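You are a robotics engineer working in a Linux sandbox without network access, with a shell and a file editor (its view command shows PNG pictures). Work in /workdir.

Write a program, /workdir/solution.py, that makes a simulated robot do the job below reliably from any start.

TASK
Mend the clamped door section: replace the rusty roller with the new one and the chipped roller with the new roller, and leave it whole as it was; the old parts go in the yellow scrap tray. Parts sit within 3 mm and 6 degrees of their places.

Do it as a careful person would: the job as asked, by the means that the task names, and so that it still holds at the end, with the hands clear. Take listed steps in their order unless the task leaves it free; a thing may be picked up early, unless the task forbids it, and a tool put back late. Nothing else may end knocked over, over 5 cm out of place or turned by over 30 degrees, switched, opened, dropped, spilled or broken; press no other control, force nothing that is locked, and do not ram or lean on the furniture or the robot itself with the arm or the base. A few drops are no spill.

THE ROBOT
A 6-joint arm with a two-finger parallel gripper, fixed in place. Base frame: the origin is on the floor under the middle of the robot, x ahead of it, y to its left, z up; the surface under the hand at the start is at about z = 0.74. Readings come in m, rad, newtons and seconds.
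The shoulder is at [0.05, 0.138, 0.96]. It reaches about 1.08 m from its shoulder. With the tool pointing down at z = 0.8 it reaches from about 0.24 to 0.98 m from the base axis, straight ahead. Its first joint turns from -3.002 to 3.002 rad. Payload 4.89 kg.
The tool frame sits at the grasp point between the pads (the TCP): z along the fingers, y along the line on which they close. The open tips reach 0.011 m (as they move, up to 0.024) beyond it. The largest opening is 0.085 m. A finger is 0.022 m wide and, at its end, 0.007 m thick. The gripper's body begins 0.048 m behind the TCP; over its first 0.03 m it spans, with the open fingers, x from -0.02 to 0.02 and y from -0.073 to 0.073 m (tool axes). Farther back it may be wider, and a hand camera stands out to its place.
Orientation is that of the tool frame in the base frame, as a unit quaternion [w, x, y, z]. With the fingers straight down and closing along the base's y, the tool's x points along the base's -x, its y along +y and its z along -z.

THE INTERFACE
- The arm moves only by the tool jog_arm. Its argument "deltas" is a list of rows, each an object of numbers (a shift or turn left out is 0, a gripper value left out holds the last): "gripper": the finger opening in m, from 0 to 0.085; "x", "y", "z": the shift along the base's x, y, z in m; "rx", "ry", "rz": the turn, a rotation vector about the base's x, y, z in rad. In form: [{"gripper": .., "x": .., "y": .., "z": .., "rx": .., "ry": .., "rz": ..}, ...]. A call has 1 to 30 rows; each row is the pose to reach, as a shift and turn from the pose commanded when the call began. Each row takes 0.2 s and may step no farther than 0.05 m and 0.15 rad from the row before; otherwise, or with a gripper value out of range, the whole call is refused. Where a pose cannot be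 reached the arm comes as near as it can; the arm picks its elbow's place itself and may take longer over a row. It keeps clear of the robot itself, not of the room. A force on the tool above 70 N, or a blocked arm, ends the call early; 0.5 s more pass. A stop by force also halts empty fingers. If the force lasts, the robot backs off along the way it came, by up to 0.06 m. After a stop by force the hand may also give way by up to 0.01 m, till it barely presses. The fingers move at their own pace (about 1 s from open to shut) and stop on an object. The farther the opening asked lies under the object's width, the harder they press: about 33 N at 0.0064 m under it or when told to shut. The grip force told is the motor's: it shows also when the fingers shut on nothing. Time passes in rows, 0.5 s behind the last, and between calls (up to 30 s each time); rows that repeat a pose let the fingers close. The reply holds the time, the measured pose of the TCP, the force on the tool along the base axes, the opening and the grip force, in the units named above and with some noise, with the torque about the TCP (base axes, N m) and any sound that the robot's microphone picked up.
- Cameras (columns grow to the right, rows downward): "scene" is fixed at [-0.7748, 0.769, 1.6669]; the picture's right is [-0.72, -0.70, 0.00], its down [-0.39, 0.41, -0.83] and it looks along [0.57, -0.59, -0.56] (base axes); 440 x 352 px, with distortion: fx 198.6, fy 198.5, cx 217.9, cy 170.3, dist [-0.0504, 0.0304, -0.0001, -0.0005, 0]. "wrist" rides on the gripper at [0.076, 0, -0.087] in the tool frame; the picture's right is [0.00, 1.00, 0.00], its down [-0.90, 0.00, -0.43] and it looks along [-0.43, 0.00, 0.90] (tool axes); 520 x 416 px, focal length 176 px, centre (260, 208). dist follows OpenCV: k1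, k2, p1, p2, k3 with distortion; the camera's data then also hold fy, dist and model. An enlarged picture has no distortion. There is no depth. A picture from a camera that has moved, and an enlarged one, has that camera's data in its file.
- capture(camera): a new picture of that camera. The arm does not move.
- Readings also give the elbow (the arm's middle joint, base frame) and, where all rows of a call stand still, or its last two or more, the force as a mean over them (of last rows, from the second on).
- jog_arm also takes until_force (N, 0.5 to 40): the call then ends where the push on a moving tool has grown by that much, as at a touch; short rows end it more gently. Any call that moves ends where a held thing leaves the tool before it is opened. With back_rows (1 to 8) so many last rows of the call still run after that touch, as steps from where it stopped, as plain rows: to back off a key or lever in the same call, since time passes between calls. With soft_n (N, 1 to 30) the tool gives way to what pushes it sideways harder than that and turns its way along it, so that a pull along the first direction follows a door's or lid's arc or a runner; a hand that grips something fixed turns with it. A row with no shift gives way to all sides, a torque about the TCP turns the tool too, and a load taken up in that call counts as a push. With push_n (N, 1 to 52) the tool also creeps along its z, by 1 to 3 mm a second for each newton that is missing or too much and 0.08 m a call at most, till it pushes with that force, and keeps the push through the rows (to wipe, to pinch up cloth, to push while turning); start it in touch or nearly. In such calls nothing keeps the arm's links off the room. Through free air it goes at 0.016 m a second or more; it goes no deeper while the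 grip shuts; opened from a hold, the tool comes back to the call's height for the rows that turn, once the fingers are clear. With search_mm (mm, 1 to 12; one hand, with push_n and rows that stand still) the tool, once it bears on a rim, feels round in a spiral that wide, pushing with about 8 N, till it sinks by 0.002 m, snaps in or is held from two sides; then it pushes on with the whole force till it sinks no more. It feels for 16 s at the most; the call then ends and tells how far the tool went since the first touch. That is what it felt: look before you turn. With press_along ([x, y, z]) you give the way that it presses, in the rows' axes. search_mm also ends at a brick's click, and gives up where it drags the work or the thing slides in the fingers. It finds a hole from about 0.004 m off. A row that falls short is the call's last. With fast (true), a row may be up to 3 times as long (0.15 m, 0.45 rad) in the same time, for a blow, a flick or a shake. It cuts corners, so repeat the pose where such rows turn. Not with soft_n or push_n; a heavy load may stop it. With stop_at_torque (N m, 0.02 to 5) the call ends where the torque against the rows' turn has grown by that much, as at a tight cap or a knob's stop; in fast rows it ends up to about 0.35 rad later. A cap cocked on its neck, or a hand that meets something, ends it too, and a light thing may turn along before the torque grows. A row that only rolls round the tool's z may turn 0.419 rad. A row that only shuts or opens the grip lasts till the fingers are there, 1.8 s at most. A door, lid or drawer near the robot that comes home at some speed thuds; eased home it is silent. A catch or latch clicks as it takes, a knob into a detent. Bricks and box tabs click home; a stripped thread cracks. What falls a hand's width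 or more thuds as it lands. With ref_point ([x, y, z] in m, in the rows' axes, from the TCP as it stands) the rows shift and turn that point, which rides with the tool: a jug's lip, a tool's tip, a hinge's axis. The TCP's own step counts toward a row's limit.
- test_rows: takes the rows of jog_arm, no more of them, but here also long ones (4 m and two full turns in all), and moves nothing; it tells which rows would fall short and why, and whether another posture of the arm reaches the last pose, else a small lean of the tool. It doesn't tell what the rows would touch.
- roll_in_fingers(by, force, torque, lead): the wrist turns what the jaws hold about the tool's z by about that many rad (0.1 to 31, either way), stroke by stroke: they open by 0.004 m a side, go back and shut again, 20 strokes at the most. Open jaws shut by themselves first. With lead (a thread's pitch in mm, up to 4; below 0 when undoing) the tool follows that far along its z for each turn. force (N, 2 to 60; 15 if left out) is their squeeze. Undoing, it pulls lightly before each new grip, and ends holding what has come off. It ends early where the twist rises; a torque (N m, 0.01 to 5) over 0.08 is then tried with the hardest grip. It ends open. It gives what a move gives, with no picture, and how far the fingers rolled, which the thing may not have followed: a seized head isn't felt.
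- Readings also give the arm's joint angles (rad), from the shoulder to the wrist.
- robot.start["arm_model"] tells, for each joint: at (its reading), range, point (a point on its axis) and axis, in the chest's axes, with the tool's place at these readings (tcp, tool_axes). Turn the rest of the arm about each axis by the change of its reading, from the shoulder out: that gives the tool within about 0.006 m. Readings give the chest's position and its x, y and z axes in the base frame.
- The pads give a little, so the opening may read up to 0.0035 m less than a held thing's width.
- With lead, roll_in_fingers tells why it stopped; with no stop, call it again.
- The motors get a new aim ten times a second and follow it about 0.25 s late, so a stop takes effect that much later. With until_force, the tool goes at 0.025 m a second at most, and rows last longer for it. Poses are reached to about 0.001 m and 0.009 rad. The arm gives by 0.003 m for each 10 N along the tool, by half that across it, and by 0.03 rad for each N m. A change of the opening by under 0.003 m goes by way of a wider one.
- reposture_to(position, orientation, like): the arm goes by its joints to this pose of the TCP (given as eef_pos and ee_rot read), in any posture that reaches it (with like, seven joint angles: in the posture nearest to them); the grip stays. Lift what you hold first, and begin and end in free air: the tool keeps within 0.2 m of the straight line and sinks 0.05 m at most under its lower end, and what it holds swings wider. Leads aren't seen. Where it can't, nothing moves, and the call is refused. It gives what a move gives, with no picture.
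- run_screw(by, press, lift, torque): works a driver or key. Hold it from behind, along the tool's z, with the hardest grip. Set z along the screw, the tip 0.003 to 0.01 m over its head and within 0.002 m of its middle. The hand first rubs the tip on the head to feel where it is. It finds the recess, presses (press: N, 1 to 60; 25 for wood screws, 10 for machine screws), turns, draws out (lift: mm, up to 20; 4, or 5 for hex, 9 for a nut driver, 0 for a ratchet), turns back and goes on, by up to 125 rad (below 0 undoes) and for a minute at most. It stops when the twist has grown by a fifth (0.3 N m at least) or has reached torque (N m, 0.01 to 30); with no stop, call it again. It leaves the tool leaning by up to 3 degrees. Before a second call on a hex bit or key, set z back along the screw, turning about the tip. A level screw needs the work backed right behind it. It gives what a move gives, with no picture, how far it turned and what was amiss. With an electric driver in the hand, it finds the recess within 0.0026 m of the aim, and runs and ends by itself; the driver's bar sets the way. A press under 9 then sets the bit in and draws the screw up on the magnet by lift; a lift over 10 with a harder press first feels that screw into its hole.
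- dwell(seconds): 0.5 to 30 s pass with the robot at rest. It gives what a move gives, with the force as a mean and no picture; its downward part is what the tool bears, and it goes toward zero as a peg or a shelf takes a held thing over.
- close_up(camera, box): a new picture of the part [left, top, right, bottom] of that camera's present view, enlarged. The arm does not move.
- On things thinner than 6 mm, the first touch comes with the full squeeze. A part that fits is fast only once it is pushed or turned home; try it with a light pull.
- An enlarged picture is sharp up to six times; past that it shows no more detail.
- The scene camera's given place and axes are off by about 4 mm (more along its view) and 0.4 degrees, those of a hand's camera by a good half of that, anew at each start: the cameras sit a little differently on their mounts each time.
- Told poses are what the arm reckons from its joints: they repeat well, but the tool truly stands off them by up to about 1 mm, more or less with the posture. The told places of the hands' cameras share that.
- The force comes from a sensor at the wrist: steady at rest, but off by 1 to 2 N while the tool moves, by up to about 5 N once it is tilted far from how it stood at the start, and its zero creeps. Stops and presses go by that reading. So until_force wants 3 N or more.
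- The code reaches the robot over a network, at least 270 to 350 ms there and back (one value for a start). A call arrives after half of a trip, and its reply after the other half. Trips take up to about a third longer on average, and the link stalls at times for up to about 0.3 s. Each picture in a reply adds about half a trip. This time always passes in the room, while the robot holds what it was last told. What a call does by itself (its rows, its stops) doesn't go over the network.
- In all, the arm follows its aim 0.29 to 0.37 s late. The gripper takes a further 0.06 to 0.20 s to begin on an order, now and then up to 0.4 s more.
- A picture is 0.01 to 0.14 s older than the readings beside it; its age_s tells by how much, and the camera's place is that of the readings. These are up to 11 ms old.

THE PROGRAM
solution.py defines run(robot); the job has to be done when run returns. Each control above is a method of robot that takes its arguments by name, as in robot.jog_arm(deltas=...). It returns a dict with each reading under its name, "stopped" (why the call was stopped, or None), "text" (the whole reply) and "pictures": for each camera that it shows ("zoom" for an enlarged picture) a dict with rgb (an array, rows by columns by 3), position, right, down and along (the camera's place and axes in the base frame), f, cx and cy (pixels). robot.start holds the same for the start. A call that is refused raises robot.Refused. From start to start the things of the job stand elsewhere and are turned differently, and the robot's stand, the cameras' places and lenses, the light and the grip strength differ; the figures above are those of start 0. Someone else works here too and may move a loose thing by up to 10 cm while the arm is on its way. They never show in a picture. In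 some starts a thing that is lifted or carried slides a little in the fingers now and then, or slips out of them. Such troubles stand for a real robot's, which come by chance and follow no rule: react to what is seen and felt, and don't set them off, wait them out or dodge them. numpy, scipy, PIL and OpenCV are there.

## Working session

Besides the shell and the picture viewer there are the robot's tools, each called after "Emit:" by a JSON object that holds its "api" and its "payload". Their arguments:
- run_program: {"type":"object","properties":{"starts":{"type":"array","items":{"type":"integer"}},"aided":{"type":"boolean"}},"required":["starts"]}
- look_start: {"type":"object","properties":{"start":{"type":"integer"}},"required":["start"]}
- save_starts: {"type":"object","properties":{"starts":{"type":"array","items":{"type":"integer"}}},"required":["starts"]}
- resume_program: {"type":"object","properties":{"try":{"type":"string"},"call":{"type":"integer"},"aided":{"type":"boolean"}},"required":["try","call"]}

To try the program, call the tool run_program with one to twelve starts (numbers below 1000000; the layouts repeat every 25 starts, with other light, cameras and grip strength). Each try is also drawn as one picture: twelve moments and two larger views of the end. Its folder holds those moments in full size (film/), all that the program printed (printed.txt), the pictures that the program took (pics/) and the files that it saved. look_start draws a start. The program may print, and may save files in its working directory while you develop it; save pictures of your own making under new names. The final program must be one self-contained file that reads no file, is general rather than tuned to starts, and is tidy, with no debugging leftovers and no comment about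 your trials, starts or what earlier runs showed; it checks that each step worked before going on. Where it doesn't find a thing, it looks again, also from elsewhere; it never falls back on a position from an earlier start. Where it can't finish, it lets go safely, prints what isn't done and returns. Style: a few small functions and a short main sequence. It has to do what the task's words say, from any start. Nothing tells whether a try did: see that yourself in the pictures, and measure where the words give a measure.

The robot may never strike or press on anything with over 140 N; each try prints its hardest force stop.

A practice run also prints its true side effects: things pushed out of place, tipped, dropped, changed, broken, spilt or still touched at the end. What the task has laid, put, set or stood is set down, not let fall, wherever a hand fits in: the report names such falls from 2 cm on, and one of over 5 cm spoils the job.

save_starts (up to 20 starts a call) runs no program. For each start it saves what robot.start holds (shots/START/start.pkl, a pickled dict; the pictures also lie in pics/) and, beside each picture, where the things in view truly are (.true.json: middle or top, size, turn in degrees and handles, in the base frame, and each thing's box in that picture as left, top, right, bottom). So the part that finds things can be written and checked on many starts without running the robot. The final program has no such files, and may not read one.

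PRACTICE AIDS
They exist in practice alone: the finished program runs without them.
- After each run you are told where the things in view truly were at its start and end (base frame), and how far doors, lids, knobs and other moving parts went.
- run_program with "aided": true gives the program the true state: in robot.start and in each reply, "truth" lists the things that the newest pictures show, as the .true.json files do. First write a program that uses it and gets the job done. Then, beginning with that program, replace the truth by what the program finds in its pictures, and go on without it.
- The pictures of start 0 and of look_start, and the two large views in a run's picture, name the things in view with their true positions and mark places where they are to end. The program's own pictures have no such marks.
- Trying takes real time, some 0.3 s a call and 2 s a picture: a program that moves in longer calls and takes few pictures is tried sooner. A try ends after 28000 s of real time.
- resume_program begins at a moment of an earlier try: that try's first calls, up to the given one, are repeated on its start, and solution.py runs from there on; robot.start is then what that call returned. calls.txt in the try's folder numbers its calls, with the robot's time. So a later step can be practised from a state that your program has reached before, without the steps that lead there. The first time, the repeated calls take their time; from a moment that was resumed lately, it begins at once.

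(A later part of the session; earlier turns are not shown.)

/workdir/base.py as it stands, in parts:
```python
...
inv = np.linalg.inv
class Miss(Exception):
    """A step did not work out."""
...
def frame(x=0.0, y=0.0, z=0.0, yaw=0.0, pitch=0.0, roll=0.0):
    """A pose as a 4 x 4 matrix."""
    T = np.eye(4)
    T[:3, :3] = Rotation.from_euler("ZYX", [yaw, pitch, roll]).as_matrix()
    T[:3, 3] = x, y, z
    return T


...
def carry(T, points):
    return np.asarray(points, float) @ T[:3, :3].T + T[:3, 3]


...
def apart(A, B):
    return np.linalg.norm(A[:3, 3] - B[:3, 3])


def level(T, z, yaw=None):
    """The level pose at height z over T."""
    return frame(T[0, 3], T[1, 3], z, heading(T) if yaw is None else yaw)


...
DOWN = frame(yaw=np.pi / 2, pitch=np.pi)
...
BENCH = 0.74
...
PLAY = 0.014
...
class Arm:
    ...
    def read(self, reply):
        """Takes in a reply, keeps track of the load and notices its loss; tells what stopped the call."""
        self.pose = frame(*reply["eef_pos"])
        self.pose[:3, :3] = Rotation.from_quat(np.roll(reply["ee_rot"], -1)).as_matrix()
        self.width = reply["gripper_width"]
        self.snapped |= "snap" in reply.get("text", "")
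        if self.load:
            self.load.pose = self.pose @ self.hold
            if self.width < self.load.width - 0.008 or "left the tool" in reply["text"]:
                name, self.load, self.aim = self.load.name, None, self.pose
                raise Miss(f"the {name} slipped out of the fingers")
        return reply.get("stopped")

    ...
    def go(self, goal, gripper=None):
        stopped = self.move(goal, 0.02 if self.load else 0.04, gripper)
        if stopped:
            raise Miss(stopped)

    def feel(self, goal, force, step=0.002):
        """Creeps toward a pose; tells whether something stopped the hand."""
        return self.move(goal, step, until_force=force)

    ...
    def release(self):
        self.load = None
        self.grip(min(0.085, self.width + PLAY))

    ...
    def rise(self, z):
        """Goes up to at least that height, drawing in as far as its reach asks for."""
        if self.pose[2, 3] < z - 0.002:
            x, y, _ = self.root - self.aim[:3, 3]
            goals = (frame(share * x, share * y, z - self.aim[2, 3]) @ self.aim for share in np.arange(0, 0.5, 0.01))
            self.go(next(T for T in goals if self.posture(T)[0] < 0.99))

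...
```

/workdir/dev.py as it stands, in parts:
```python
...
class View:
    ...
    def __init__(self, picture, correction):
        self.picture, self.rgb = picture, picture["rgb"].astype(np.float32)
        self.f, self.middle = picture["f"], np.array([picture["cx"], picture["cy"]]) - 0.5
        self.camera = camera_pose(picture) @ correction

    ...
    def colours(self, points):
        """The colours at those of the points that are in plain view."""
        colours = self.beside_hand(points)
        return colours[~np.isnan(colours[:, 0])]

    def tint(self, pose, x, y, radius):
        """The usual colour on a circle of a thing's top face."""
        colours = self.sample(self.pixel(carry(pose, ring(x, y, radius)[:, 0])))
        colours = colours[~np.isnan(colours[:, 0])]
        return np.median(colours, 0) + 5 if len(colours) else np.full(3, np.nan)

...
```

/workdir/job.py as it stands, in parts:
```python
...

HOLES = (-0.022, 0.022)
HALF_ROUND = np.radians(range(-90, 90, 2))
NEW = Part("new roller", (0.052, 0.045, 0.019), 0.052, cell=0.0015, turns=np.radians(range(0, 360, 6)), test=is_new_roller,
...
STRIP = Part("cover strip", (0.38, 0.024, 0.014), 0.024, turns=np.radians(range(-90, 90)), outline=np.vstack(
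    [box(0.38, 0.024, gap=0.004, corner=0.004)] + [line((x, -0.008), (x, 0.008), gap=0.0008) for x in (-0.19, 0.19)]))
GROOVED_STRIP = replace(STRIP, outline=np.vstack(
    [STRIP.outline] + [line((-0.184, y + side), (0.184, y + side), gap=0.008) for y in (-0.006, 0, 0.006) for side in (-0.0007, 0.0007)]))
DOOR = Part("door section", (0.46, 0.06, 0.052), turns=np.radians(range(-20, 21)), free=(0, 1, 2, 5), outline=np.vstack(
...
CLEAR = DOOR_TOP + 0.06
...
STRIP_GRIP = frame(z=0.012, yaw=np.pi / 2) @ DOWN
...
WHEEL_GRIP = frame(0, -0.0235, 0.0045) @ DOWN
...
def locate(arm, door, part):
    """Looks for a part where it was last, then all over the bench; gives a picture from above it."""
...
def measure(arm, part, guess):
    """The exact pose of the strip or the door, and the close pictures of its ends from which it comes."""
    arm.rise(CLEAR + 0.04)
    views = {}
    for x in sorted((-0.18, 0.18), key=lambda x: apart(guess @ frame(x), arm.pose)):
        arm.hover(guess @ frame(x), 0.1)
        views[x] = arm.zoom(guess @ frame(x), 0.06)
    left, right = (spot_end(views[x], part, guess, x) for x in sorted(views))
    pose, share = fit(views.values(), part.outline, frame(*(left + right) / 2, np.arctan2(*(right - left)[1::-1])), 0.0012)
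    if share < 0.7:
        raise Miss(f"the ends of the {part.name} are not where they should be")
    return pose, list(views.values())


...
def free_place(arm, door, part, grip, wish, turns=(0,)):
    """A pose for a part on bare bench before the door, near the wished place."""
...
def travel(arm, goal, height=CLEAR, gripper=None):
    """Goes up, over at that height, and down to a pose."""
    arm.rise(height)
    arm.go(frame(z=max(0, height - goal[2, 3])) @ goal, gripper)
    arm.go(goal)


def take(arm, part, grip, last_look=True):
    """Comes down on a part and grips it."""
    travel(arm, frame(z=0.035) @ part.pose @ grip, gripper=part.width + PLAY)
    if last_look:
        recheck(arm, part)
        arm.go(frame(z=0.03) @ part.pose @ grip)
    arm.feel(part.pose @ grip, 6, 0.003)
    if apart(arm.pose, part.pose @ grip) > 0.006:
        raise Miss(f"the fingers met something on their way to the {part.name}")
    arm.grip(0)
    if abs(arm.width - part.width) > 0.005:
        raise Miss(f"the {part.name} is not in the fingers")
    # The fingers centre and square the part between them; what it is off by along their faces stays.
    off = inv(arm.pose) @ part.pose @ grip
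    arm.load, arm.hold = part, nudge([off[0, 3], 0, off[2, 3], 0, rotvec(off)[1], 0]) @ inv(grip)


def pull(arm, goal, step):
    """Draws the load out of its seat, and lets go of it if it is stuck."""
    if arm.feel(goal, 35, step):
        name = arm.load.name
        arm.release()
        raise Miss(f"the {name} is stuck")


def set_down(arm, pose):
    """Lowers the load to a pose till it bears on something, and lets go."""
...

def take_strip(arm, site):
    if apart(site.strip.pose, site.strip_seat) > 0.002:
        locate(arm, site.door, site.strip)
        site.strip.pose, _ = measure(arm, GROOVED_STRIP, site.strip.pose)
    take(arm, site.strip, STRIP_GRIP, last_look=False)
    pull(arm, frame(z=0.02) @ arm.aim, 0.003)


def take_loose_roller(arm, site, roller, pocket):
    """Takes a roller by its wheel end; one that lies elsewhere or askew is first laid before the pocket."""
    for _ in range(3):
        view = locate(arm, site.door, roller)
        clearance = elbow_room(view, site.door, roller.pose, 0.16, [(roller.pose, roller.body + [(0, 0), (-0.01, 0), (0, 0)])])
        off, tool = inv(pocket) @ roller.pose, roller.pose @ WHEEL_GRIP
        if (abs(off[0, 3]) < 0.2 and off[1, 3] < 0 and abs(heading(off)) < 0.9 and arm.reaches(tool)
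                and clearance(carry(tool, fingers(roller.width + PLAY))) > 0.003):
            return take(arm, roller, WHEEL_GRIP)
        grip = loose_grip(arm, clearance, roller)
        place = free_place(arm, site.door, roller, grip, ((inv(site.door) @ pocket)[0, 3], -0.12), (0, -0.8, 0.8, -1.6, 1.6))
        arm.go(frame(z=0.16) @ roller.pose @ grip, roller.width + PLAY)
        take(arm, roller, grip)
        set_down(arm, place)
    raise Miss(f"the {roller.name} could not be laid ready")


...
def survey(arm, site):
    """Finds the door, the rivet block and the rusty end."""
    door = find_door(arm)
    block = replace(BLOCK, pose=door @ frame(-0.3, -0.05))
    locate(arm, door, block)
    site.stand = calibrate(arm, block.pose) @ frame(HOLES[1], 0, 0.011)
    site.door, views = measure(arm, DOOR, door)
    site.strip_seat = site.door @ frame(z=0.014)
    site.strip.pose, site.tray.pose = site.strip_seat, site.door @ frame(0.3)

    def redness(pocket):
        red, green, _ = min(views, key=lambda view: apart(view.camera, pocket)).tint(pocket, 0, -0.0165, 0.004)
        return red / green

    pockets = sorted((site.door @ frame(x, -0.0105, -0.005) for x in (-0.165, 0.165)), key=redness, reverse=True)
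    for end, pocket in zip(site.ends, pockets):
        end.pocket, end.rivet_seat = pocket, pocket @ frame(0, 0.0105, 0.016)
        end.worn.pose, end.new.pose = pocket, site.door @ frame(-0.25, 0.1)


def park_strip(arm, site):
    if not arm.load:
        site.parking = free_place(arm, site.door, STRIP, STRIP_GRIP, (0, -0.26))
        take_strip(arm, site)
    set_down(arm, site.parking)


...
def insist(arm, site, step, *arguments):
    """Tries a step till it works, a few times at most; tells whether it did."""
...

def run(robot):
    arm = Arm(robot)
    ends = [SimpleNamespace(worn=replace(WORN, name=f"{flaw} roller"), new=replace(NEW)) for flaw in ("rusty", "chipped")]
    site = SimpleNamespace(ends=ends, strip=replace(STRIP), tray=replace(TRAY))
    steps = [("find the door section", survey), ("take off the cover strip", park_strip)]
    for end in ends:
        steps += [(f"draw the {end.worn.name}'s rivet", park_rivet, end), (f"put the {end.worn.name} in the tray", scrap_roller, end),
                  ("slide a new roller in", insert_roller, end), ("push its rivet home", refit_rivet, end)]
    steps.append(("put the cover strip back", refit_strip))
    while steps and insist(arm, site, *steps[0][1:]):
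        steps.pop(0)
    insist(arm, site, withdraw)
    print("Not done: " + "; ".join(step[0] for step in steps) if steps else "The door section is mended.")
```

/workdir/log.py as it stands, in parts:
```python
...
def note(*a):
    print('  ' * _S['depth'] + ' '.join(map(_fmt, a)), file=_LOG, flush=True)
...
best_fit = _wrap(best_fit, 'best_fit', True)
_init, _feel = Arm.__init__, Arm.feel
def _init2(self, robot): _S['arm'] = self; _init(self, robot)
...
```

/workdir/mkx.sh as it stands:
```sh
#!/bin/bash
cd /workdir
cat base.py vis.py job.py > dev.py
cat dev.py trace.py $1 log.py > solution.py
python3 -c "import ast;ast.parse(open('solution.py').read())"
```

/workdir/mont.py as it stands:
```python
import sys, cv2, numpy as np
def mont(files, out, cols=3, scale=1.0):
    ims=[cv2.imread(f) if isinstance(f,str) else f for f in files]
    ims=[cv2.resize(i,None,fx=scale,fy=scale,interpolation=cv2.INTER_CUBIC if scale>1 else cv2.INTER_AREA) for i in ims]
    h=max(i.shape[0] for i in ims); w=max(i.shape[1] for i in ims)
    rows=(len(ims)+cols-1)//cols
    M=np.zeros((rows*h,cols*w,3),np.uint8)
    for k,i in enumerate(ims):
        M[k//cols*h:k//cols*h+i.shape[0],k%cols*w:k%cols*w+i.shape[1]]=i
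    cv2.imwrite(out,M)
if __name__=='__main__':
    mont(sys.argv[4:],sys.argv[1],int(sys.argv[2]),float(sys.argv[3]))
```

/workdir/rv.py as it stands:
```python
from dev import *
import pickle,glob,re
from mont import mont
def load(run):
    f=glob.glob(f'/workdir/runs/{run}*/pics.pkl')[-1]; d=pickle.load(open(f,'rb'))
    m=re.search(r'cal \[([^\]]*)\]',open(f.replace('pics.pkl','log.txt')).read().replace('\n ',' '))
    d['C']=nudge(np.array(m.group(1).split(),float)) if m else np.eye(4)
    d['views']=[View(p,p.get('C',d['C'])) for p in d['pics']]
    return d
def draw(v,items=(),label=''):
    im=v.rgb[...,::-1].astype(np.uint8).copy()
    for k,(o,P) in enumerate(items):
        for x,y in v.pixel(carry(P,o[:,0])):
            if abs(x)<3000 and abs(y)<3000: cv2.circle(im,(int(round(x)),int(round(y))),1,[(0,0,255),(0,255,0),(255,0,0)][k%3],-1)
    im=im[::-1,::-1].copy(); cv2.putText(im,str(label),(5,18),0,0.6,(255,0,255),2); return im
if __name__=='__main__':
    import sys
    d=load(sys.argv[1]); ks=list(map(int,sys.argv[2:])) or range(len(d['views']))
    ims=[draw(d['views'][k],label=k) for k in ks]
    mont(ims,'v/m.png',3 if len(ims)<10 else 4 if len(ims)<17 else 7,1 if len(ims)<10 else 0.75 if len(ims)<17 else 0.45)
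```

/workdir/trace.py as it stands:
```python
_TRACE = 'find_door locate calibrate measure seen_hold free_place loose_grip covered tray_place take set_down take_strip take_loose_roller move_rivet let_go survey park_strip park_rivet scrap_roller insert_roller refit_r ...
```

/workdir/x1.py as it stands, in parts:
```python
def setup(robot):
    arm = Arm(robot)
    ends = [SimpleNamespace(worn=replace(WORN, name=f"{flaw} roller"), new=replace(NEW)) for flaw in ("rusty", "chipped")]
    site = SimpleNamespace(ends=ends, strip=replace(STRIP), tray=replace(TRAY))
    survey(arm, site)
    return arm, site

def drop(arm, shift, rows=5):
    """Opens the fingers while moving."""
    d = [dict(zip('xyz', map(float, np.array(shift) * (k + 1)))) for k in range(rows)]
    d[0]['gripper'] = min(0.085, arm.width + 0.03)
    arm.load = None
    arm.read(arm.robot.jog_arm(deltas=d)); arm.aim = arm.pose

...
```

View /workdir/v/m.png

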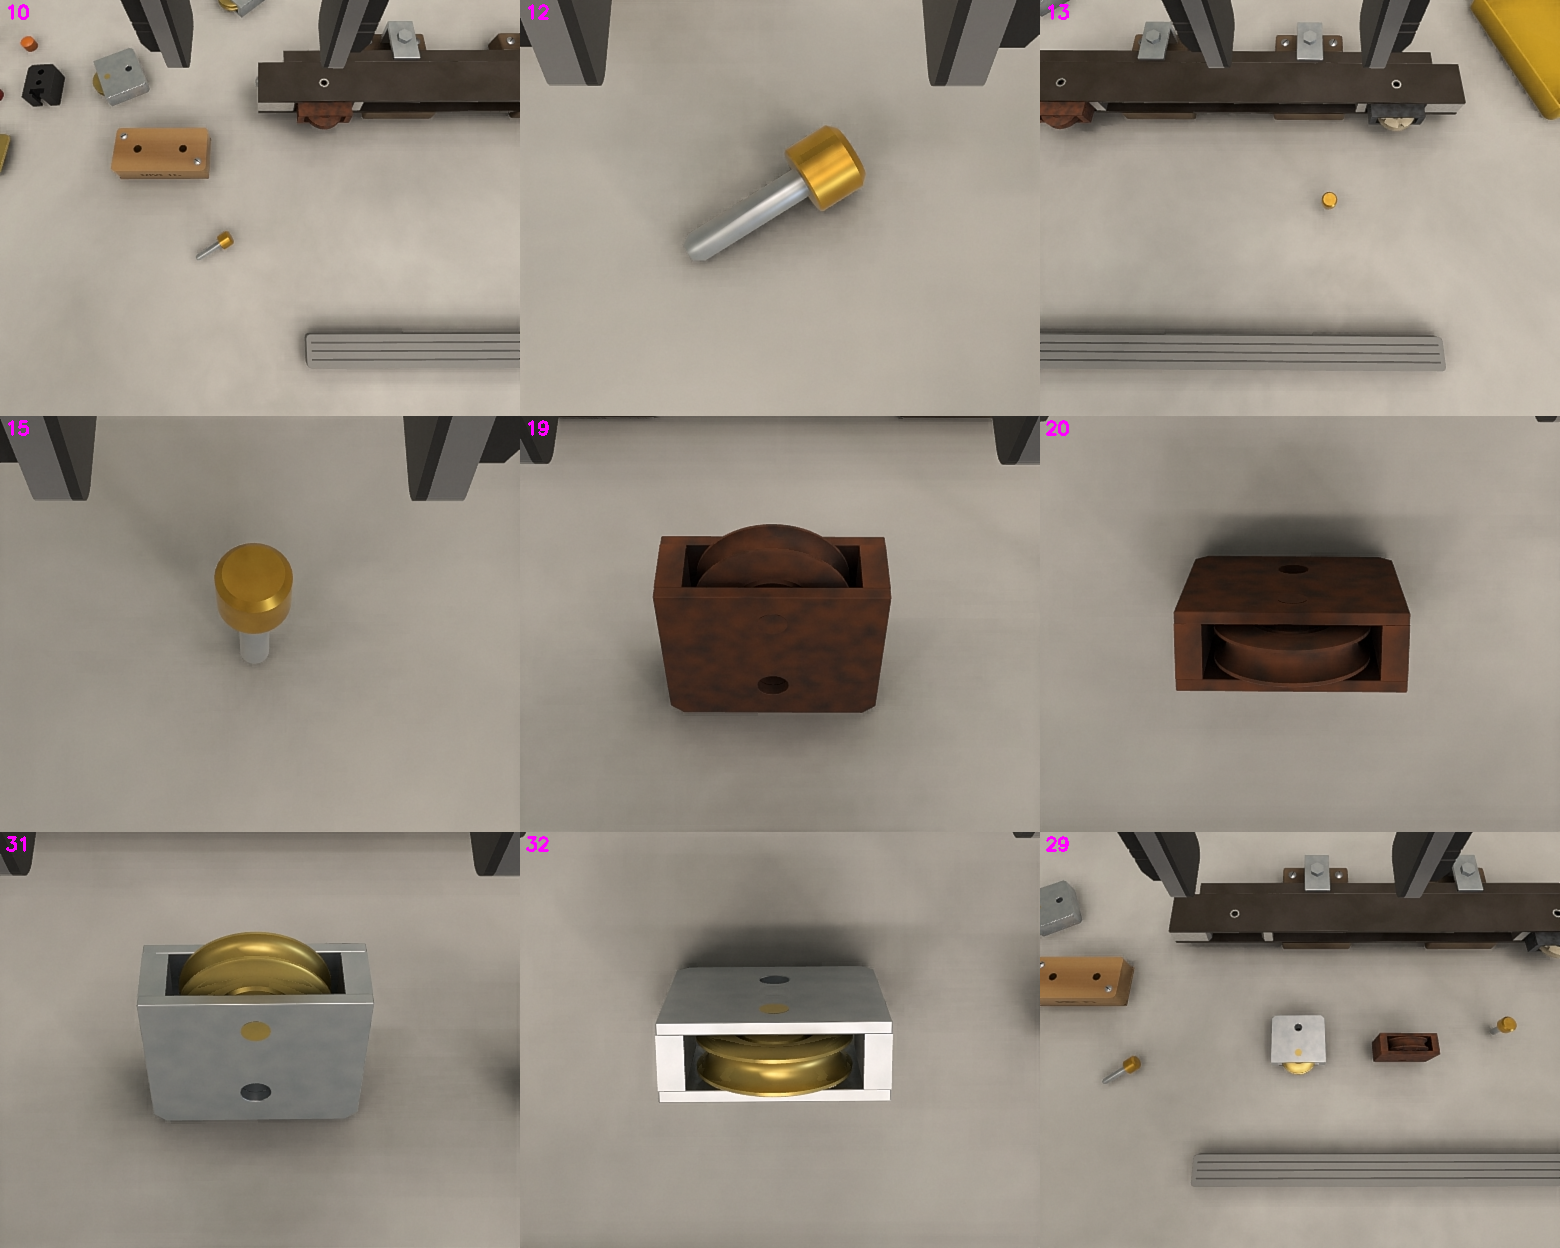

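```bash
cd /workdir && python3 - <<'E'
def rep(a,b):
    global s
    assert s.count(a)==1,(s.count(a),a)
    s=s.replace(a,b)
s=open('base.py').read()
rep('if self.width < self.load.width - 0.008 or "left the tool"','if self.width < 0.004 or "left the tool"')
open('base.py','w').write(s)
s=open('job.py').read()
rep('''HOLES = (-0.022, 0.022)
''','''def shows_grooves(view, pose):
    groove, land = (view.colours(carry(pose, list(product(np.arange(-0.18, 0.18, 0.002), np.add(GROOVES, y), [0])))).sum(1)
                    for y in (0, 0.003))
    return len(groove) > 20 and np.percentile(groove, 80) < 0.9 * np.median(land)


HOLES = (-0.022, 0.022)
GROOVES = (-0.006, 0, 0.006)
''')
rep("GROOVED_STRIP = replace(STRIP, outline=np.vstack(","GROOVED_STRIP = replace(STRIP, test=shows_grooves, outline=np.vstack(")
rep("for y in (-0.006, 0, 0.006) for side","for y in GROOVES for side")
rep('''    if share < 0.7:
        raise Miss(f"the ends of the {part.name} are not where they should be")''','''    if share < 0.7 or not all(part.test(view, pose) for view in views.values()):
        raise Miss(f"the {part.name} does not lie as it should")''')
rep('''def take(arm, part, grip, last_look=True):
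    """Comes down on a part and grips it."""
    travel(arm, frame(z=0.035) @ part.pose @ grip, gripper=part.width + PLAY)''','''def take(arm, part, grip, last_look=False, doubt=0.0):
    """Comes down on a part and grips it; doubt is by how much its place and width may be off."""
    travel(arm, frame(z=0.035) @ part.pose @ grip, gripper=part.width + PLAY + 2 * doubt)''')
rep("if abs(arm.width - part.width) > 0.005:","if abs(arm.width - part.width) > 0.005 + doubt:")
s=s.replace(", last_look=False)\n",")\n")
rep("return take(arm, roller, WHEEL_GRIP)","return take(arm, roller, WHEEL_GRIP, last_look=True)")
rep("        take(arm, roller, grip)\n","        take(arm, roller, grip, last_look=True)\n")
a=s.index('def take_strip('); b=s.index('def take_loose_roller(')
s=s[:a]+'''def lay_strip_flat(arm, site):
    """Brings a fallen strip to its parking place, and tips it over if it is on its side."""
    take(arm, site.strip, STRIP_GRIP, doubt=0.007)
    on_side = arm.width < 0.019
    set_down(arm, site.parking)
    if on_side:
        travel(arm, site.parking @ frame(z=0.015) @ STRIP_GRIP, gripper=0.052)
        arm.feel(site.parking @ frame(0, 0.04, 0.015) @ STRIP_GRIP, 6)


def flip_strip(arm, site):
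    """Hangs the strip from one end and lays it down the other way round, letting it pivot between the pads."""
    def by_end(x, z, lean):
        return frame(x, 0, z, pitch=lean) @ frame(z=0.012) @ STRIP_GRIP

    take(arm, site.strip, by_end(-0.165, -0.005, -0.7), doubt=0.007)
    arm.rise(BENCH + 0.42)
    for lean in np.linspace(-0.7, 1.05, 8):
        arm.go(site.parking @ by_end(-0.185, 0.39, lean))
    for slope in np.linspace(0.2, 1.5, 11):
        arm.go(site.parking @ by_end(0.36 * np.sin(slope) + 0.04 * slope - 0.255, 0.36 * np.cos(slope) - 0.014, min(1.05, 2 * np.cos(slope))))
    arm.feel(frame(z=-0.03) @ arm.aim, 5)
    arm.release()
    site.strip.pose = site.parking


def find_strip(arm, site, remedies=(lay_strip_flat, flip_strip)):
    """Measures the loose strip; one that does not lie grooves up is put right first."""
    locate(arm, site.door, site.strip)
    try:
        site.strip.pose, _ = measure(arm, GROOVED_STRIP, site.strip.pose)
    except Miss:
        if not remedies:
            raise
        remedies[0](arm, site)
        find_strip(arm, site, remedies[1:])


def take_strip(arm, site):
    if apart(site.strip.pose, site.strip_seat) > 0.002:
        find_strip(arm, site)
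    take(arm, site.strip, STRIP_GRIP)
    pull(arm, frame(z=0.02) @ arm.aim, 0.003)


'''+s[b:]
rep('''        site.parking = free_place(arm, site.door, STRIP, STRIP_GRIP, (0, -0.26))
''','')
rep('''    site.strip.pose, site.tray.pose = site.strip_seat, site.door @ frame(0.3)
''','''    site.strip.pose, site.tray.pose = site.strip_seat, site.door @ frame(0.3)
    site.parking = free_place(arm, site.door, STRIP, STRIP_GRIP, (0, -0.26))
''')
rep('"""Finds the door, the rivet block and the rusty end."""','"""Finds the door, the rivet block, a parking place for the strip and the rusty end."""')
open('job.py','w').write(s)
s=open('trace.py').read()
s=s.replace("take_strip ","take_strip lay_strip_flat flip_strip ")
open('trace.py','w').write(s)
s=open('log.py').read()
s=s.replace("_init, _feel = ","find_strip.__defaults__ = ((lay_strip_flat, flip_strip),)\n_init, _feel = ")
open('log.py','w').write(s)
s=open('x1.py').read()
open('x0.py','w').write(s[:s.index('def run(')])
E
grep -n "last_look" job.py
cat x0.py > x2.py; cat >> x2.py <<'E'
def run(robot):
    arm, site = setup(robot); D = site.door
    park_strip(arm, site)
    flip_strip(arm, site)
    note('== recover')
    insist(arm, site, park_strip)
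    for y in (0.0, -0.025, -0.05, -0.1):
        take_strip(arm, site)
        travel(arm, level(D @ frame(0, y + 0.02), CLEAR) @ frame(yaw=np.pi / 2) @ DOWN)
        note('== drop', y)
        drop(arm, -0.02 * D[:3, 1], 5)
        print(y, [(t['tilt'], np.round(carry(inv(D), t['centre']), 3).tolist(), t['yaw']) for t in arm.robot.capture(camera='scene')['truth'] if t['name'] == 'cover strip'])
        site.strip.pose = arm.pose @ arm.hold
        if not insist(arm, site, park_strip): break
E
./mkx.sh x2.py
```

```text
323:def take(arm, part, grip, last_look=False, doubt=0.0):
326:    if last_look:
411:            return take(arm, roller, WHEEL_GRIP, last_look=True)
415:        take(arm, roller, grip, last_look=True)
```

Emit:
{"api": "run_program", "payload": {"starts": [142], "aided": true}}

```text
start 142: the program ran to its end; ended at 504 s after 222 calls; force stops 0; side effects: none; picture: runs/022_start142/film.png
truly, at the start (base frame, m): new roller middle [0.425, 0.759, 0.749], turned 87.0 degrees; new roller middle [0.306, 0.842, 0.749], turned 162.0 degrees; cover strip middle [0.534, 0.506, 0.799], turned -45.0 degrees; rusty roller middle [0.41, 0.615, 0.777], turned -45.0 degrees; chipped roller middle [0.643, 0.381, 0.777], turned -45.0 degrees; yellow scrap tray top [0.804, 0.285, 0.744], turned -45.0 degrees; side plate middle [0.086, 0.87, 0.751], turned -45.0 degrees; plate rest middle [0.086, 0.87, 0.745], turned -45.0 degrees; end block middle [0.22, 0.849, 0.752], turned -42.0 degrees; rusty roller wheel middle [0.4, 0.605, 0.777], turned to 0.0 degrees (shut 0.0, open 360.0)
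truly, at the end (base frame, m): new roller middle [0.425, 0.759, 0.749], turned 87.0 degrees; new roller middle [0.306, 0.842, 0.749], turned 162.0 degrees; push rivet middle [0.651, 0.389, 0.784], turned -45.0 degrees; cover strip middle [0.549, 0.521, 0.807], turned -42.0 degrees; chipped roller middle [0.643, 0.381, 0.777], turned -45.0 degrees; yellow scrap tray top [0.804, 0.285, 0.744], turned -45.0 degrees
truly, parts that move: rusty roller wheel turns from 0 (shut) to 360 (open) degrees: 0 at the start, 0 to 0 on the way, 0 at the end; chipped roller wheel turns from 0 (shut) to 360 (open) degrees: 0 at the start, 0 to 0 on the way, 0 at the end; new roller wheel turns from 0 (shut) to 360 (open) degrees: 0 at the start, 0 to 0 on the way, 0 at the end; new roller wheel turns from 0 (shut) to 360 (open) degrees: 0 at the start, 0 to 0 on the way, 0 at the end; new roller wheel turns from 0 (shut) to 360 (open) degrees: 0 at the start, 0 to 0 on the way, 0 at the end
0.0 [(78, [-0.0, 0.023, 0.015], -42.0)]
Miss: the cover strip is not in the fingers
Miss: the cover strip is not in the fingers
Miss: the cover strip is not in the fingers
Miss: the cover strip is not in the fingers
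Miss: the cover strip is not in the fingers
Miss: the arm fell short
```

```bash
cd /workdir && awk '/> flip_strip/{c++} c==1' runs/022_start142/log.txt | grep -v best_fit | cut -c1-150 | head -90; grep -A40 "== drop" runs/022_start142/log.txt | cut -c1-150
```

```text
> flip_strip
  > take cover strip(0.0002 -0.2298 0.7543 y0.0) rel[-0.1805  0.      0.0134]lean40
    #33 t74 jog 16 (-0.1807 -0.2301 0.8521 y89.9) lean40 F(1.1 0.1 1.3) w0.0520  
    #34 t75 jog 3 (-0.1797 -0.2302 0.8030 y89.9) lean40 F(0.5 0.4 2.2) w0.0520  
    #35 t79 jog 13 until_force=6 (-0.1798 -0.2300 0.7674 y89.8) lean40 F(0.8 0.8 1.6) w0.0520  
    #36 t81 jog 3 (-0.1798 -0.2300 0.7675 y89.8) lean40 F(0.8 0.9 2.1) w0.0239  
  #37 t86 jog 21 (-0.1801 -0.2300 1.1598 y89.9) lean40 F(0.4 0.4 0.3) w0.0239  
  #38 t88 jog 3 (-0.2006 -0.2300 1.1624 y89.9) lean40 F(0.6 0.5 0.8) w0.0239  
  #39 t90 jog 5 (-0.1958 -0.2297 1.1656 y90.3) lean26 F(0.2 -0.1 0.3) w0.0239  
  #40 t92 jog 5 (-0.1896 -0.2295 1.1681 y90.1) lean11 F(-0.1 -0.9 -0.1) w0.0239  
  #41 t94 jog 5 (-0.1835 -0.2306 1.1679 y90.2) lean3 F(-0.4 0.1 -1.1) w0.0239  
  #42 t96 jog 5 (-0.1775 -0.2294 1.1669 y89.8) lean17 F(-0.7 -0.1 -1.3) w0.0239  
  #43 t98 jog 5 (-0.1729 -0.2297 1.1641 y90.0) lean32 F(-0.3 0.1 -0.9) w0.0239  
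  #44 t100 jog 5 (-0.1675 -0.2299 1.1604 y90.0) lean46 F(-0.1 0.2 -1.6) w0.0239  
  #45 t102 jog 6 (-0.1638 -0.2297 1.1559 y89.8) lean60 F(0.1 0.7 -1.2) w0.0239  
  #46 t104 jog 4 (-0.1545 -0.2301 1.1049 y90.1) lean60 F(-0.0 0.7 -1.3) w0.0239  
  #47 t106 jog 4 (-0.1041 -0.2301 1.0927 y89.9) lean61 F(-0.1 0.9 1.9) w0.0239  
  #48 t107 jog 4 (-0.0555 -0.2297 1.0751 y89.9) lean61 F(1.3 1.2 3.9) w0.0239  
  #49 t109 jog 4 (-0.0104 -0.2302 1.0510 y90.1) lean61 F(0.1 0.8 1.4) w0.0239  
  #50 t111 jog 4 (0.0310 -0.2305 1.0223 y90.0) lean60 F(0.3 0.7 0.2) w0.0239  
  #51 t113 jog 4 (0.0699 -0.2304 0.9892 y90.1) lean60 F(-0.3 0.6 -0.5) w0.0239  
  #52 t114 jog 4 (0.1043 -0.2297 0.9524 y90.3) lean60 F(0.1 0.1 -0.9) w0.0239  
  #53 t116 jog 4 (0.1306 -0.2295 0.9154 y90.1) lean51 F(-0.6 0.3 -0.4) w0.0239  
  #54 t118 jog 5 (0.1495 -0.2298 0.8755 y89.9) lean38 F(-0.5 0.1 -0.4) w0.0239  
  #55 t120 jog 5 (0.1623 -0.2303 0.8342 y89.8) lean23 F(-0.6 -0.0 0.1) w0.0239  
  #56 t122 jog 5 (0.1671 -0.2297 0.7894 y89.7) lean8 F(0.6 0.6 0.4) w0.0239  
  #57 pic10
  #58 t127 jog 17 until_force=5 (0.1670 -0.2305 0.7646 y89.7) lean8 F(-0.1 0.1 0.8) w0.0239 stopped in row 16: the force on the tool changed 
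  #59 t129 jog 3 (0.1669 -0.2306 0.7646 y89.7) lean8 F(-0.1 -0.4 0.1) w0.0385  
== recover
> park_strip
  > take_strip
    > locate (-0.0000 0.0000 0.7920 y0.0) cover strip(0.0000 -0.2300 0.7540 y-0.0)
      #60 t131 jog 5 (0.1675 -0.2302 0.8918 y90.3) lean7 F(-0.4 0.1 -0.9) w0.0385  
      #61 t136 jog 20 (0.0001 -0.2299 1.0398 y0.1) lean0 F(0.2 -0.2 -0.1) w0.0385  
      #62 pic11
    < locate cover strip(-0.0057 -0.2295 0.7540 y-0.2)
    > measure cover strip (-0.0057 -0.2295 0.7540 y-0.2)
      #63 t140 jog 8 (0.1743 -0.2301 0.8540 y-0.3) lean0 F(-0.1 0.2 -0.3) w0.0385  
      #64 pic12
      #65 t144 jog 13 (-0.1859 -0.2286 0.8546 y-0.3) lean0 F(0.2 -0.2 0.0) w0.0385  
      #66 pic13
      < fit [(-0.0069 -0.2294 0.7540 y-0.3) 0.5104]
    ! measure Miss('the cover strip does not lie as it should')
    > lay_strip_flat
      > take cover strip(-0.0057 -0.2295 0.7540 y-0.2) rel[0.    0.    0.012]lean0
        #67 t149 jog 20 (-0.0053 -0.2290 0.8520 y90.0) lean0 F(-1.0 0.3 -0.1) w0.0525  
        #68 t151 jog 3 (-0.0055 -0.2296 0.8015 y90.0) lean0 F(-0.2 0.4 0.1) w0.0525  
        #69 t154 jog 13 until_force=6 (-0.0054 -0.2288 0.7658 y90.0) lean0 F(-0.1 0.5 -0.1) w0.0525  
        #70 t157 jog 3 (-0.0055 -0.2289 0.7658 y90.0) lean0 F(-0.1 0.6 0.1) w0.0239  
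      > set_down (0.0000 -0.2300 0.7540 y-0.0)
        #71 t159 jog 6 (-0.0056 -0.2297 0.8525 y90.0) lean0 F(-0.1 -0.1 -1.0) w0.0239  
        #72 t160 jog 2 (-0.0001 -0.2303 0.8516 y90.0) lean0 F(-0.6 0.1 -0.7) w0.0239  
        #73 t162 jog 5 (0.0003 -0.2298 0.7904 y90.0) lean0 F(-0.1 0.2 -0.8) w0.0239  
        #74 pic14 cover s(-0.0013 -0.2292 0.7720 y-180.0)t180
        HELD cover strip [-0.0013  0.0006  0.0004] tilt 180 want 0
        #75 t167 jog 22 until_force=3 (0.0003 -0.2298 0.7658 y90.0) lean0 F(-0.1 0.5 -0.6) w0.0239 stopped in row 20: the force on the tool changed 
        #76 t169 jog 3 (0.0003 -0.2298 0.7658 y90.0) lean0 F(-0.3 0.6 -0.1) w0.0380  
        #77 t171 jog 4 (0.0001 -0.2302 0.8525 y90.0) lean0 F(-0.1 0.2 -0.5) w0.0380  
    > locate (-0.0000 0.0000 0.7920 y0.0) cover strip(-0.0000 -0.2298 0.7540 y0.0)
      #78 t172 jog 2 (0.0000 -0.2298 0.8915 y90.0) lean0 F(-0.2 -0.2 -0.1) w0.0380  
      #79 t176 jog 14 (-0.0000 -0.2298 1.0399 y0.1) lean0 F(0.1 0.1 -0.3) w0.0380  
      #80 pic15
    < locate cover strip(-0.0000 -0.2300 0.7540 y-0.1)
    > measure cover strip (-0.0000 -0.2300 0.7540 y-0.1)
      #81 t180 jog 8 (0.1796 -0.2306 0.8538 y0.2) lean0 F(-0.4 0.2 -0.1) w0.0380  
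      #82 pic16
      #83 t184 jog 13 (-0.1803 -0.2297 0.8538 y0.1) lean0 F(0.1 0.2 -0.5) w0.0380  
      #84 pic17
      < fit [(-0.0014 -0.2296 0.7540 y-0.2) 0.4561]
    ! measure Miss('the cover strip does not lie as it should')
== drop 0.0000
#146 t326 jog 5 (0.0004 -0.0796 0.8520 y90.2) lean0 F(-0.0 0.6 -0.7) w0.0541  
#147 pic26
> park_strip
  > take_strip
    > locate (-0.0000 0.0000 0.7920 y0.0) cover strip(0.0003 -0.0797 0.8399 y0.2)
      #148 t328 jog 3 (0.0003 -0.0796 0.8918 y90.2) lean0 F(0.1 0.0 -0.1) w0.0541  
      #149 t332 jog 14 (0.0002 -0.0796 1.0404 y-0.0) lean0 F(0.6 0.4 -0.3) w0.0541  
      #150 pic27
      < best_fit [(-0.0530 -0.0187 0.7540 y0.2) 0.7202]
      #151 t335 jog 4 (-0.0528 -0.0190 1.0399 y-0.0) lean0 F(0.0 -0.1 -0.1) w0.0541  
      #152 pic28
      < best_fit [(-0.0260 0.0399 0.7540 y3.8) 0.6938]
      #153 t338 jog 3 (-0.0260 0.0398 1.0395 y-0.0) lean0 F(-0.1 -0.4 -0.7) w0.0541  
      #154 pic29
      < best_fit [(-0.0616 0.0297 0.7540 y3.4) 0.7852]
      #155 t342 jog 7 (0.0003 -0.1796 1.0399 y-0.0) lean0 F(-0.2 0.5 -0.3) w0.0541  
      #156 pic30
      < best_fit [(0.0227 -0.3539 0.7540 y0.1) .]
      < best_fit [(-0.0778 -0.0414 0.7540 y0.7) 0.4028]
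      #157 t346 jog 6 (0.0222 -0.3540 1.0396 y-0.0) lean0 F(-0.3 0.1 0.0) w0.0541  
      #158 pic31
      < best_fit [(0.0043 -0.3601 0.7540 y0.2) 0.6554]
    < locate cover strip(0.0043 -0.3601 0.7540 y0.2)
    > measure cover strip (0.0043 -0.3601 0.7540 y0.2)
      #159 t350 jog 8 (0.1843 -0.3603 0.8542 y-0.0) lean0 F(-0.6 0.5 0.1) w0.0541  
      #160 pic32
      #161 t355 jog 17 (-0.1761 -0.3612 0.8541 y-0.0) lean0 F(0.1 -0.1 -0.2) w0.0541  
      #162 pic33
      < best_fit [(-0.1603 -0.3729 0.7540 y0.3) 0.3091]
      < best_fit [(0.1802 -0.3727 0.7540 y0.1) 0.3030]
      < fit [(0.0100 -0.3728 0.7540 y0.0) 0.2927]
    ! measure Miss('the cover strip does not lie as it should')
    > lay_strip_flat
      > take cover strip(0.0043 -0.3601 0.7540 y0.2) rel[0.    0.    0.012]lean0
        #163 t361 jog 22 (0.0044 -0.3597 0.8523 y90.4) lean0 F(0.1 0.2 -0.4) w0.0525  
        #164 t362 jog 3 (0.0051 -0.3603 0.8008 y90.3) lean0 F(-0.4 0.6 -0.2) w0.0525  
        #165 t366 jog 13 until_force=6 (0.0046 -0.3600 0.7661 y90.3) lean0 F(-0.1 0.2 0.0) w0.0525  
        #166 t368 jog 3 (0.0046 -0.3600 0.7661 y90.3) lean0 F(-0.3 0.4 -0.1) w0.0000  
      ! take Miss('the cover strip is not in the fingers')
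    ! lay_strip_flat Miss('the cover strip is not in the fingers')
```

View /workdir/runs/022_start142/film.png

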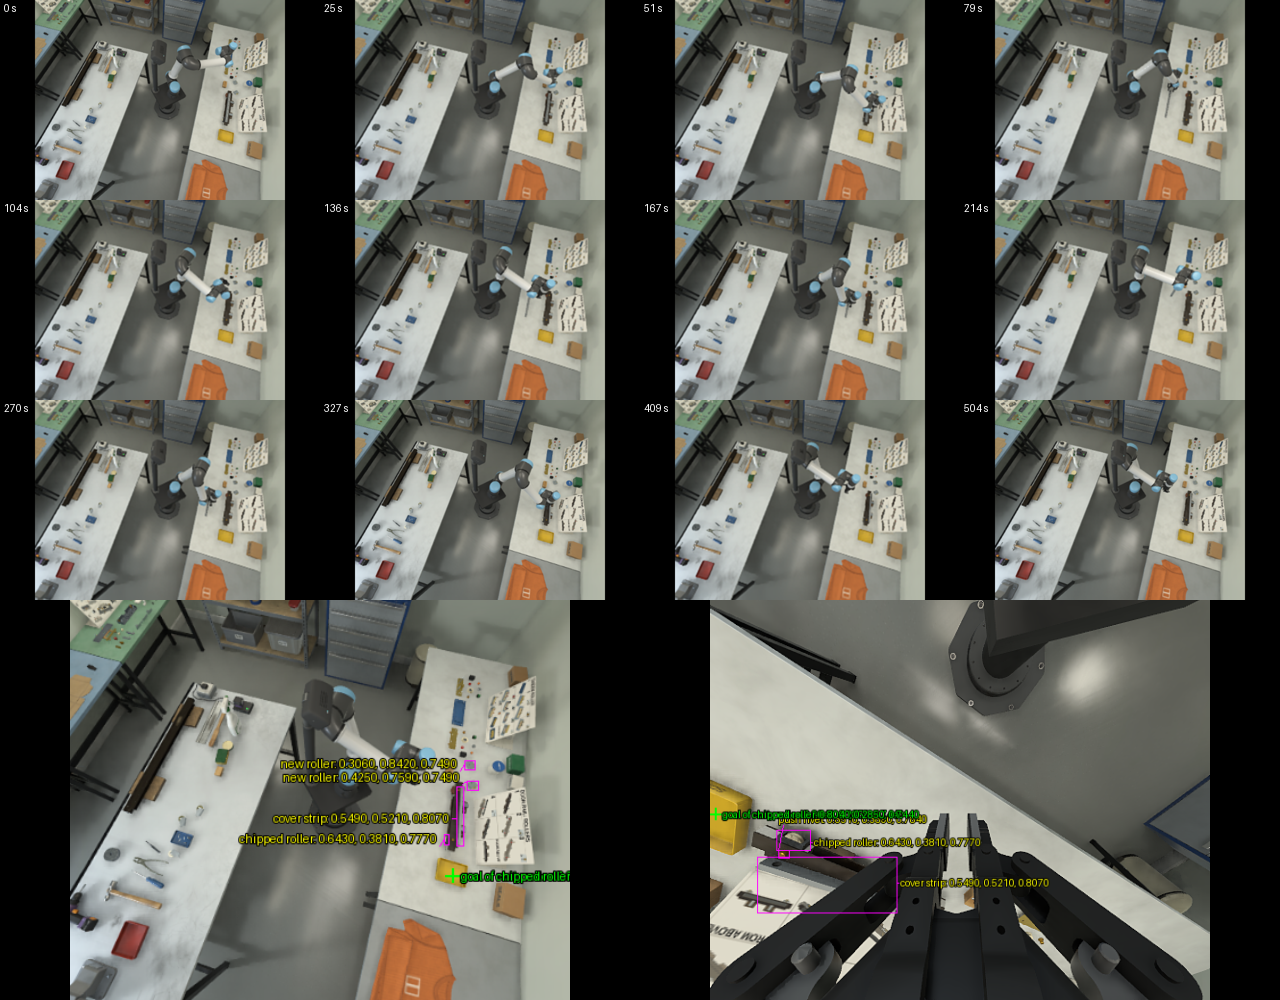

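```bash
cd /workdir && cat > t21.py <<'E'
from rv import *
for f in sorted(glob.glob('runs/0[12][0279]_start*/pics.pkl')):
    run=f.split('/')[1]
    if run<'017': continue
    d=load(run); txt=open(f'runs/{run}/log.txt').read()
    for m in list(re.finditer(r'< locate cover \w+\((\S+) (\S+) (\S+) y(\S+)\)',txt))[:(9 if run[:3]=='022' else 1)]:
        x,y,z,a=map(float,m.groups()); P=d['D']@frame(x,y,z,np.radians(a))
        k0=int(re.findall(r' pic(\d+)',txt[:m.start()])[-1]); v=d['views'][k0]
        c=lambda a,b:np.abs(np.log(a/b)).max()
        face=v.tint(P,0,0,0.005)
        print(run,k0,'y%.3f'%y,np.round(face),' even',[round(c(v.tint(P,s*0.14,0,0.005),face),2) for s in (-1,1)],' end',[round(c(v.tint(P,s*0.215,0,0.005),v.tint(P,s*0.14,0,0.005)),2) for s in (-1,1)],
              ' side',[round(c(v.tint(P,0,s*0.035,0.005),face),2) for s in (-1,1)])
E
python3 t21.py | sed 's/np.float32//g'
```

```text
017_start120 67 y-0.231 [131. 129. 120.]  even [(0.1), (0.04)]  end [(0.36), (0.34)]  side [(0.3), (0.27)]
017_start121 55 y-0.173 [104. 117. 118.]  even [(0.06), (0.05)]  end [(0.36), (0.31)]  side [(0.31), (0.24)]
017_start124 55 y-0.225 [136. 151. 149.]  even [(0.12), (0.0)]  end [(0.36), (0.3)]  side [(0.27), (0.28)]
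017_start125 48 y-0.229 [162. 167. 165.]  even [(0.11), (0.02)]  end [(0.34), (0.31)]  side [(0.27), (0.24)]
019_start129 55 y-0.252 [155. 152. 146.]  even [(0.1), (0.02)]  end [(0.35), (0.32)]  side [(0.29), (0.24)]
019_start131 50 y-0.165 [146. 149. 151.]  even [(0.07), (0.03)]  end [(0.34), (0.3)]  side [(0.26), (0.3)]
019_start132 46 y-0.229 [148. 143. 134.]  even [(0.11), (0.05)]  end [(0.38), (0.38)]  side [(0.3), (0.27)]
019_start134 52 y-0.232 [127. 132. 131.]  even [(0.13), (0.0)]  end [(0.41), (0.35)]  side [(0.33), (0.29)]
019_start136 45 y-0.233 [171. 165. 154.]  even [(0.11), (0.05)]  end [(0.38), (0.34)]  side [(0.36), (0.28)]
020_start137 44 y-0.225 [109. 113. 113.]  even [(0.11), (0.01)]  end [(0.42), (0.36)]  side [(0.31), (0.33)]
020_start138 44 y-0.225 [137. 132. 119.]  even [(0.11), (0.03)]  end [(0.41), (0.36)]  side [(0.28), (0.31)]
020_start139 41 y-0.229 [129. 134. 132.]  even [(0.1), (0.03)]  end [(0.4), (0.36)]  side [(0.3), (0.28)]
020_start140 42 y-0.230 [143. 147. 141.]  even [(0.1), (0.03)]  end [(0.37), (0.36)]  side [(0.32), (0.29)]
020_start141 44 y-0.231 [153. 147. 139.]  even [(0.13), (0.01)]  end [(0.37), (0.32)]  side [(0.26), (0.25)]
020_start142 40 y-0.227 [133. 132. 123.]  even [(0.14), (0.02)]  end [(0.42), (0.33)]  side [(0.3), (0.3)]
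020_start143 41 y-0.224 [147. 146. 141.]  even [(0.1), (0.03)]  end [(0.35), (0.32)]  side [(0.25), (0.27)]
020_start144 11 y-0.145 [134. 142. 150.]  even [(0.12), (0.04)]  end [(0.34), (0.33)]  side [(0.3), (0.25)]
022_start142 11 y-0.230 [131. 131. 121.]  even [(0.12), (0.01)]  end [(0.36), (0.29)]  side [(0.26), (0.26)]
022_start142 15 y-0.230 [131. 130. 121.]  even [(0.12), (0.01)]  end [(0.37), (0.3)]  side [(0.27), (0.26)]
022_start142 19 y-0.237 [130. 130. 121.]  even [(0.12), (0.02)]  end [(0.38), (0.3)]  side [(0.29), (0.23)]
022_start142 23 y-0.237 [134. 134. 125.]  even [(0.14), (0.02)]  end [(0.39), (0.3)]  side [(0.3), (0.24)]
022_start142 31 y-0.360 [80. 80. 72.]  even [(0.06), (0.01)]  end [(0.01), (0.3)]  side [(0.16), (0.79)]
022_start142 34 y-0.361 [84. 84. 75.]  even [(0.06), (0.01)]  end [(0.01), (0.28)]  side [(0.16), (0.8)]
022_start142 37 y-0.366 [77. 77. 69.]  even [(0.06), (0.01)]  end [(0.01), (0.28)]  side [(0.17), (0.78)]
022_start142 40 y-0.367 [79. 79. 71.]  even [(0.06), (0.01)]  end [(0.01), (0.28)]  side [(0.16), (0.78)]
022_start142 43 y-0.367 [82. 82. 73.]  even [(0.06), (0.01)]  end [(0.02), (0.29)]  side [(0.16), (0.77)]
```

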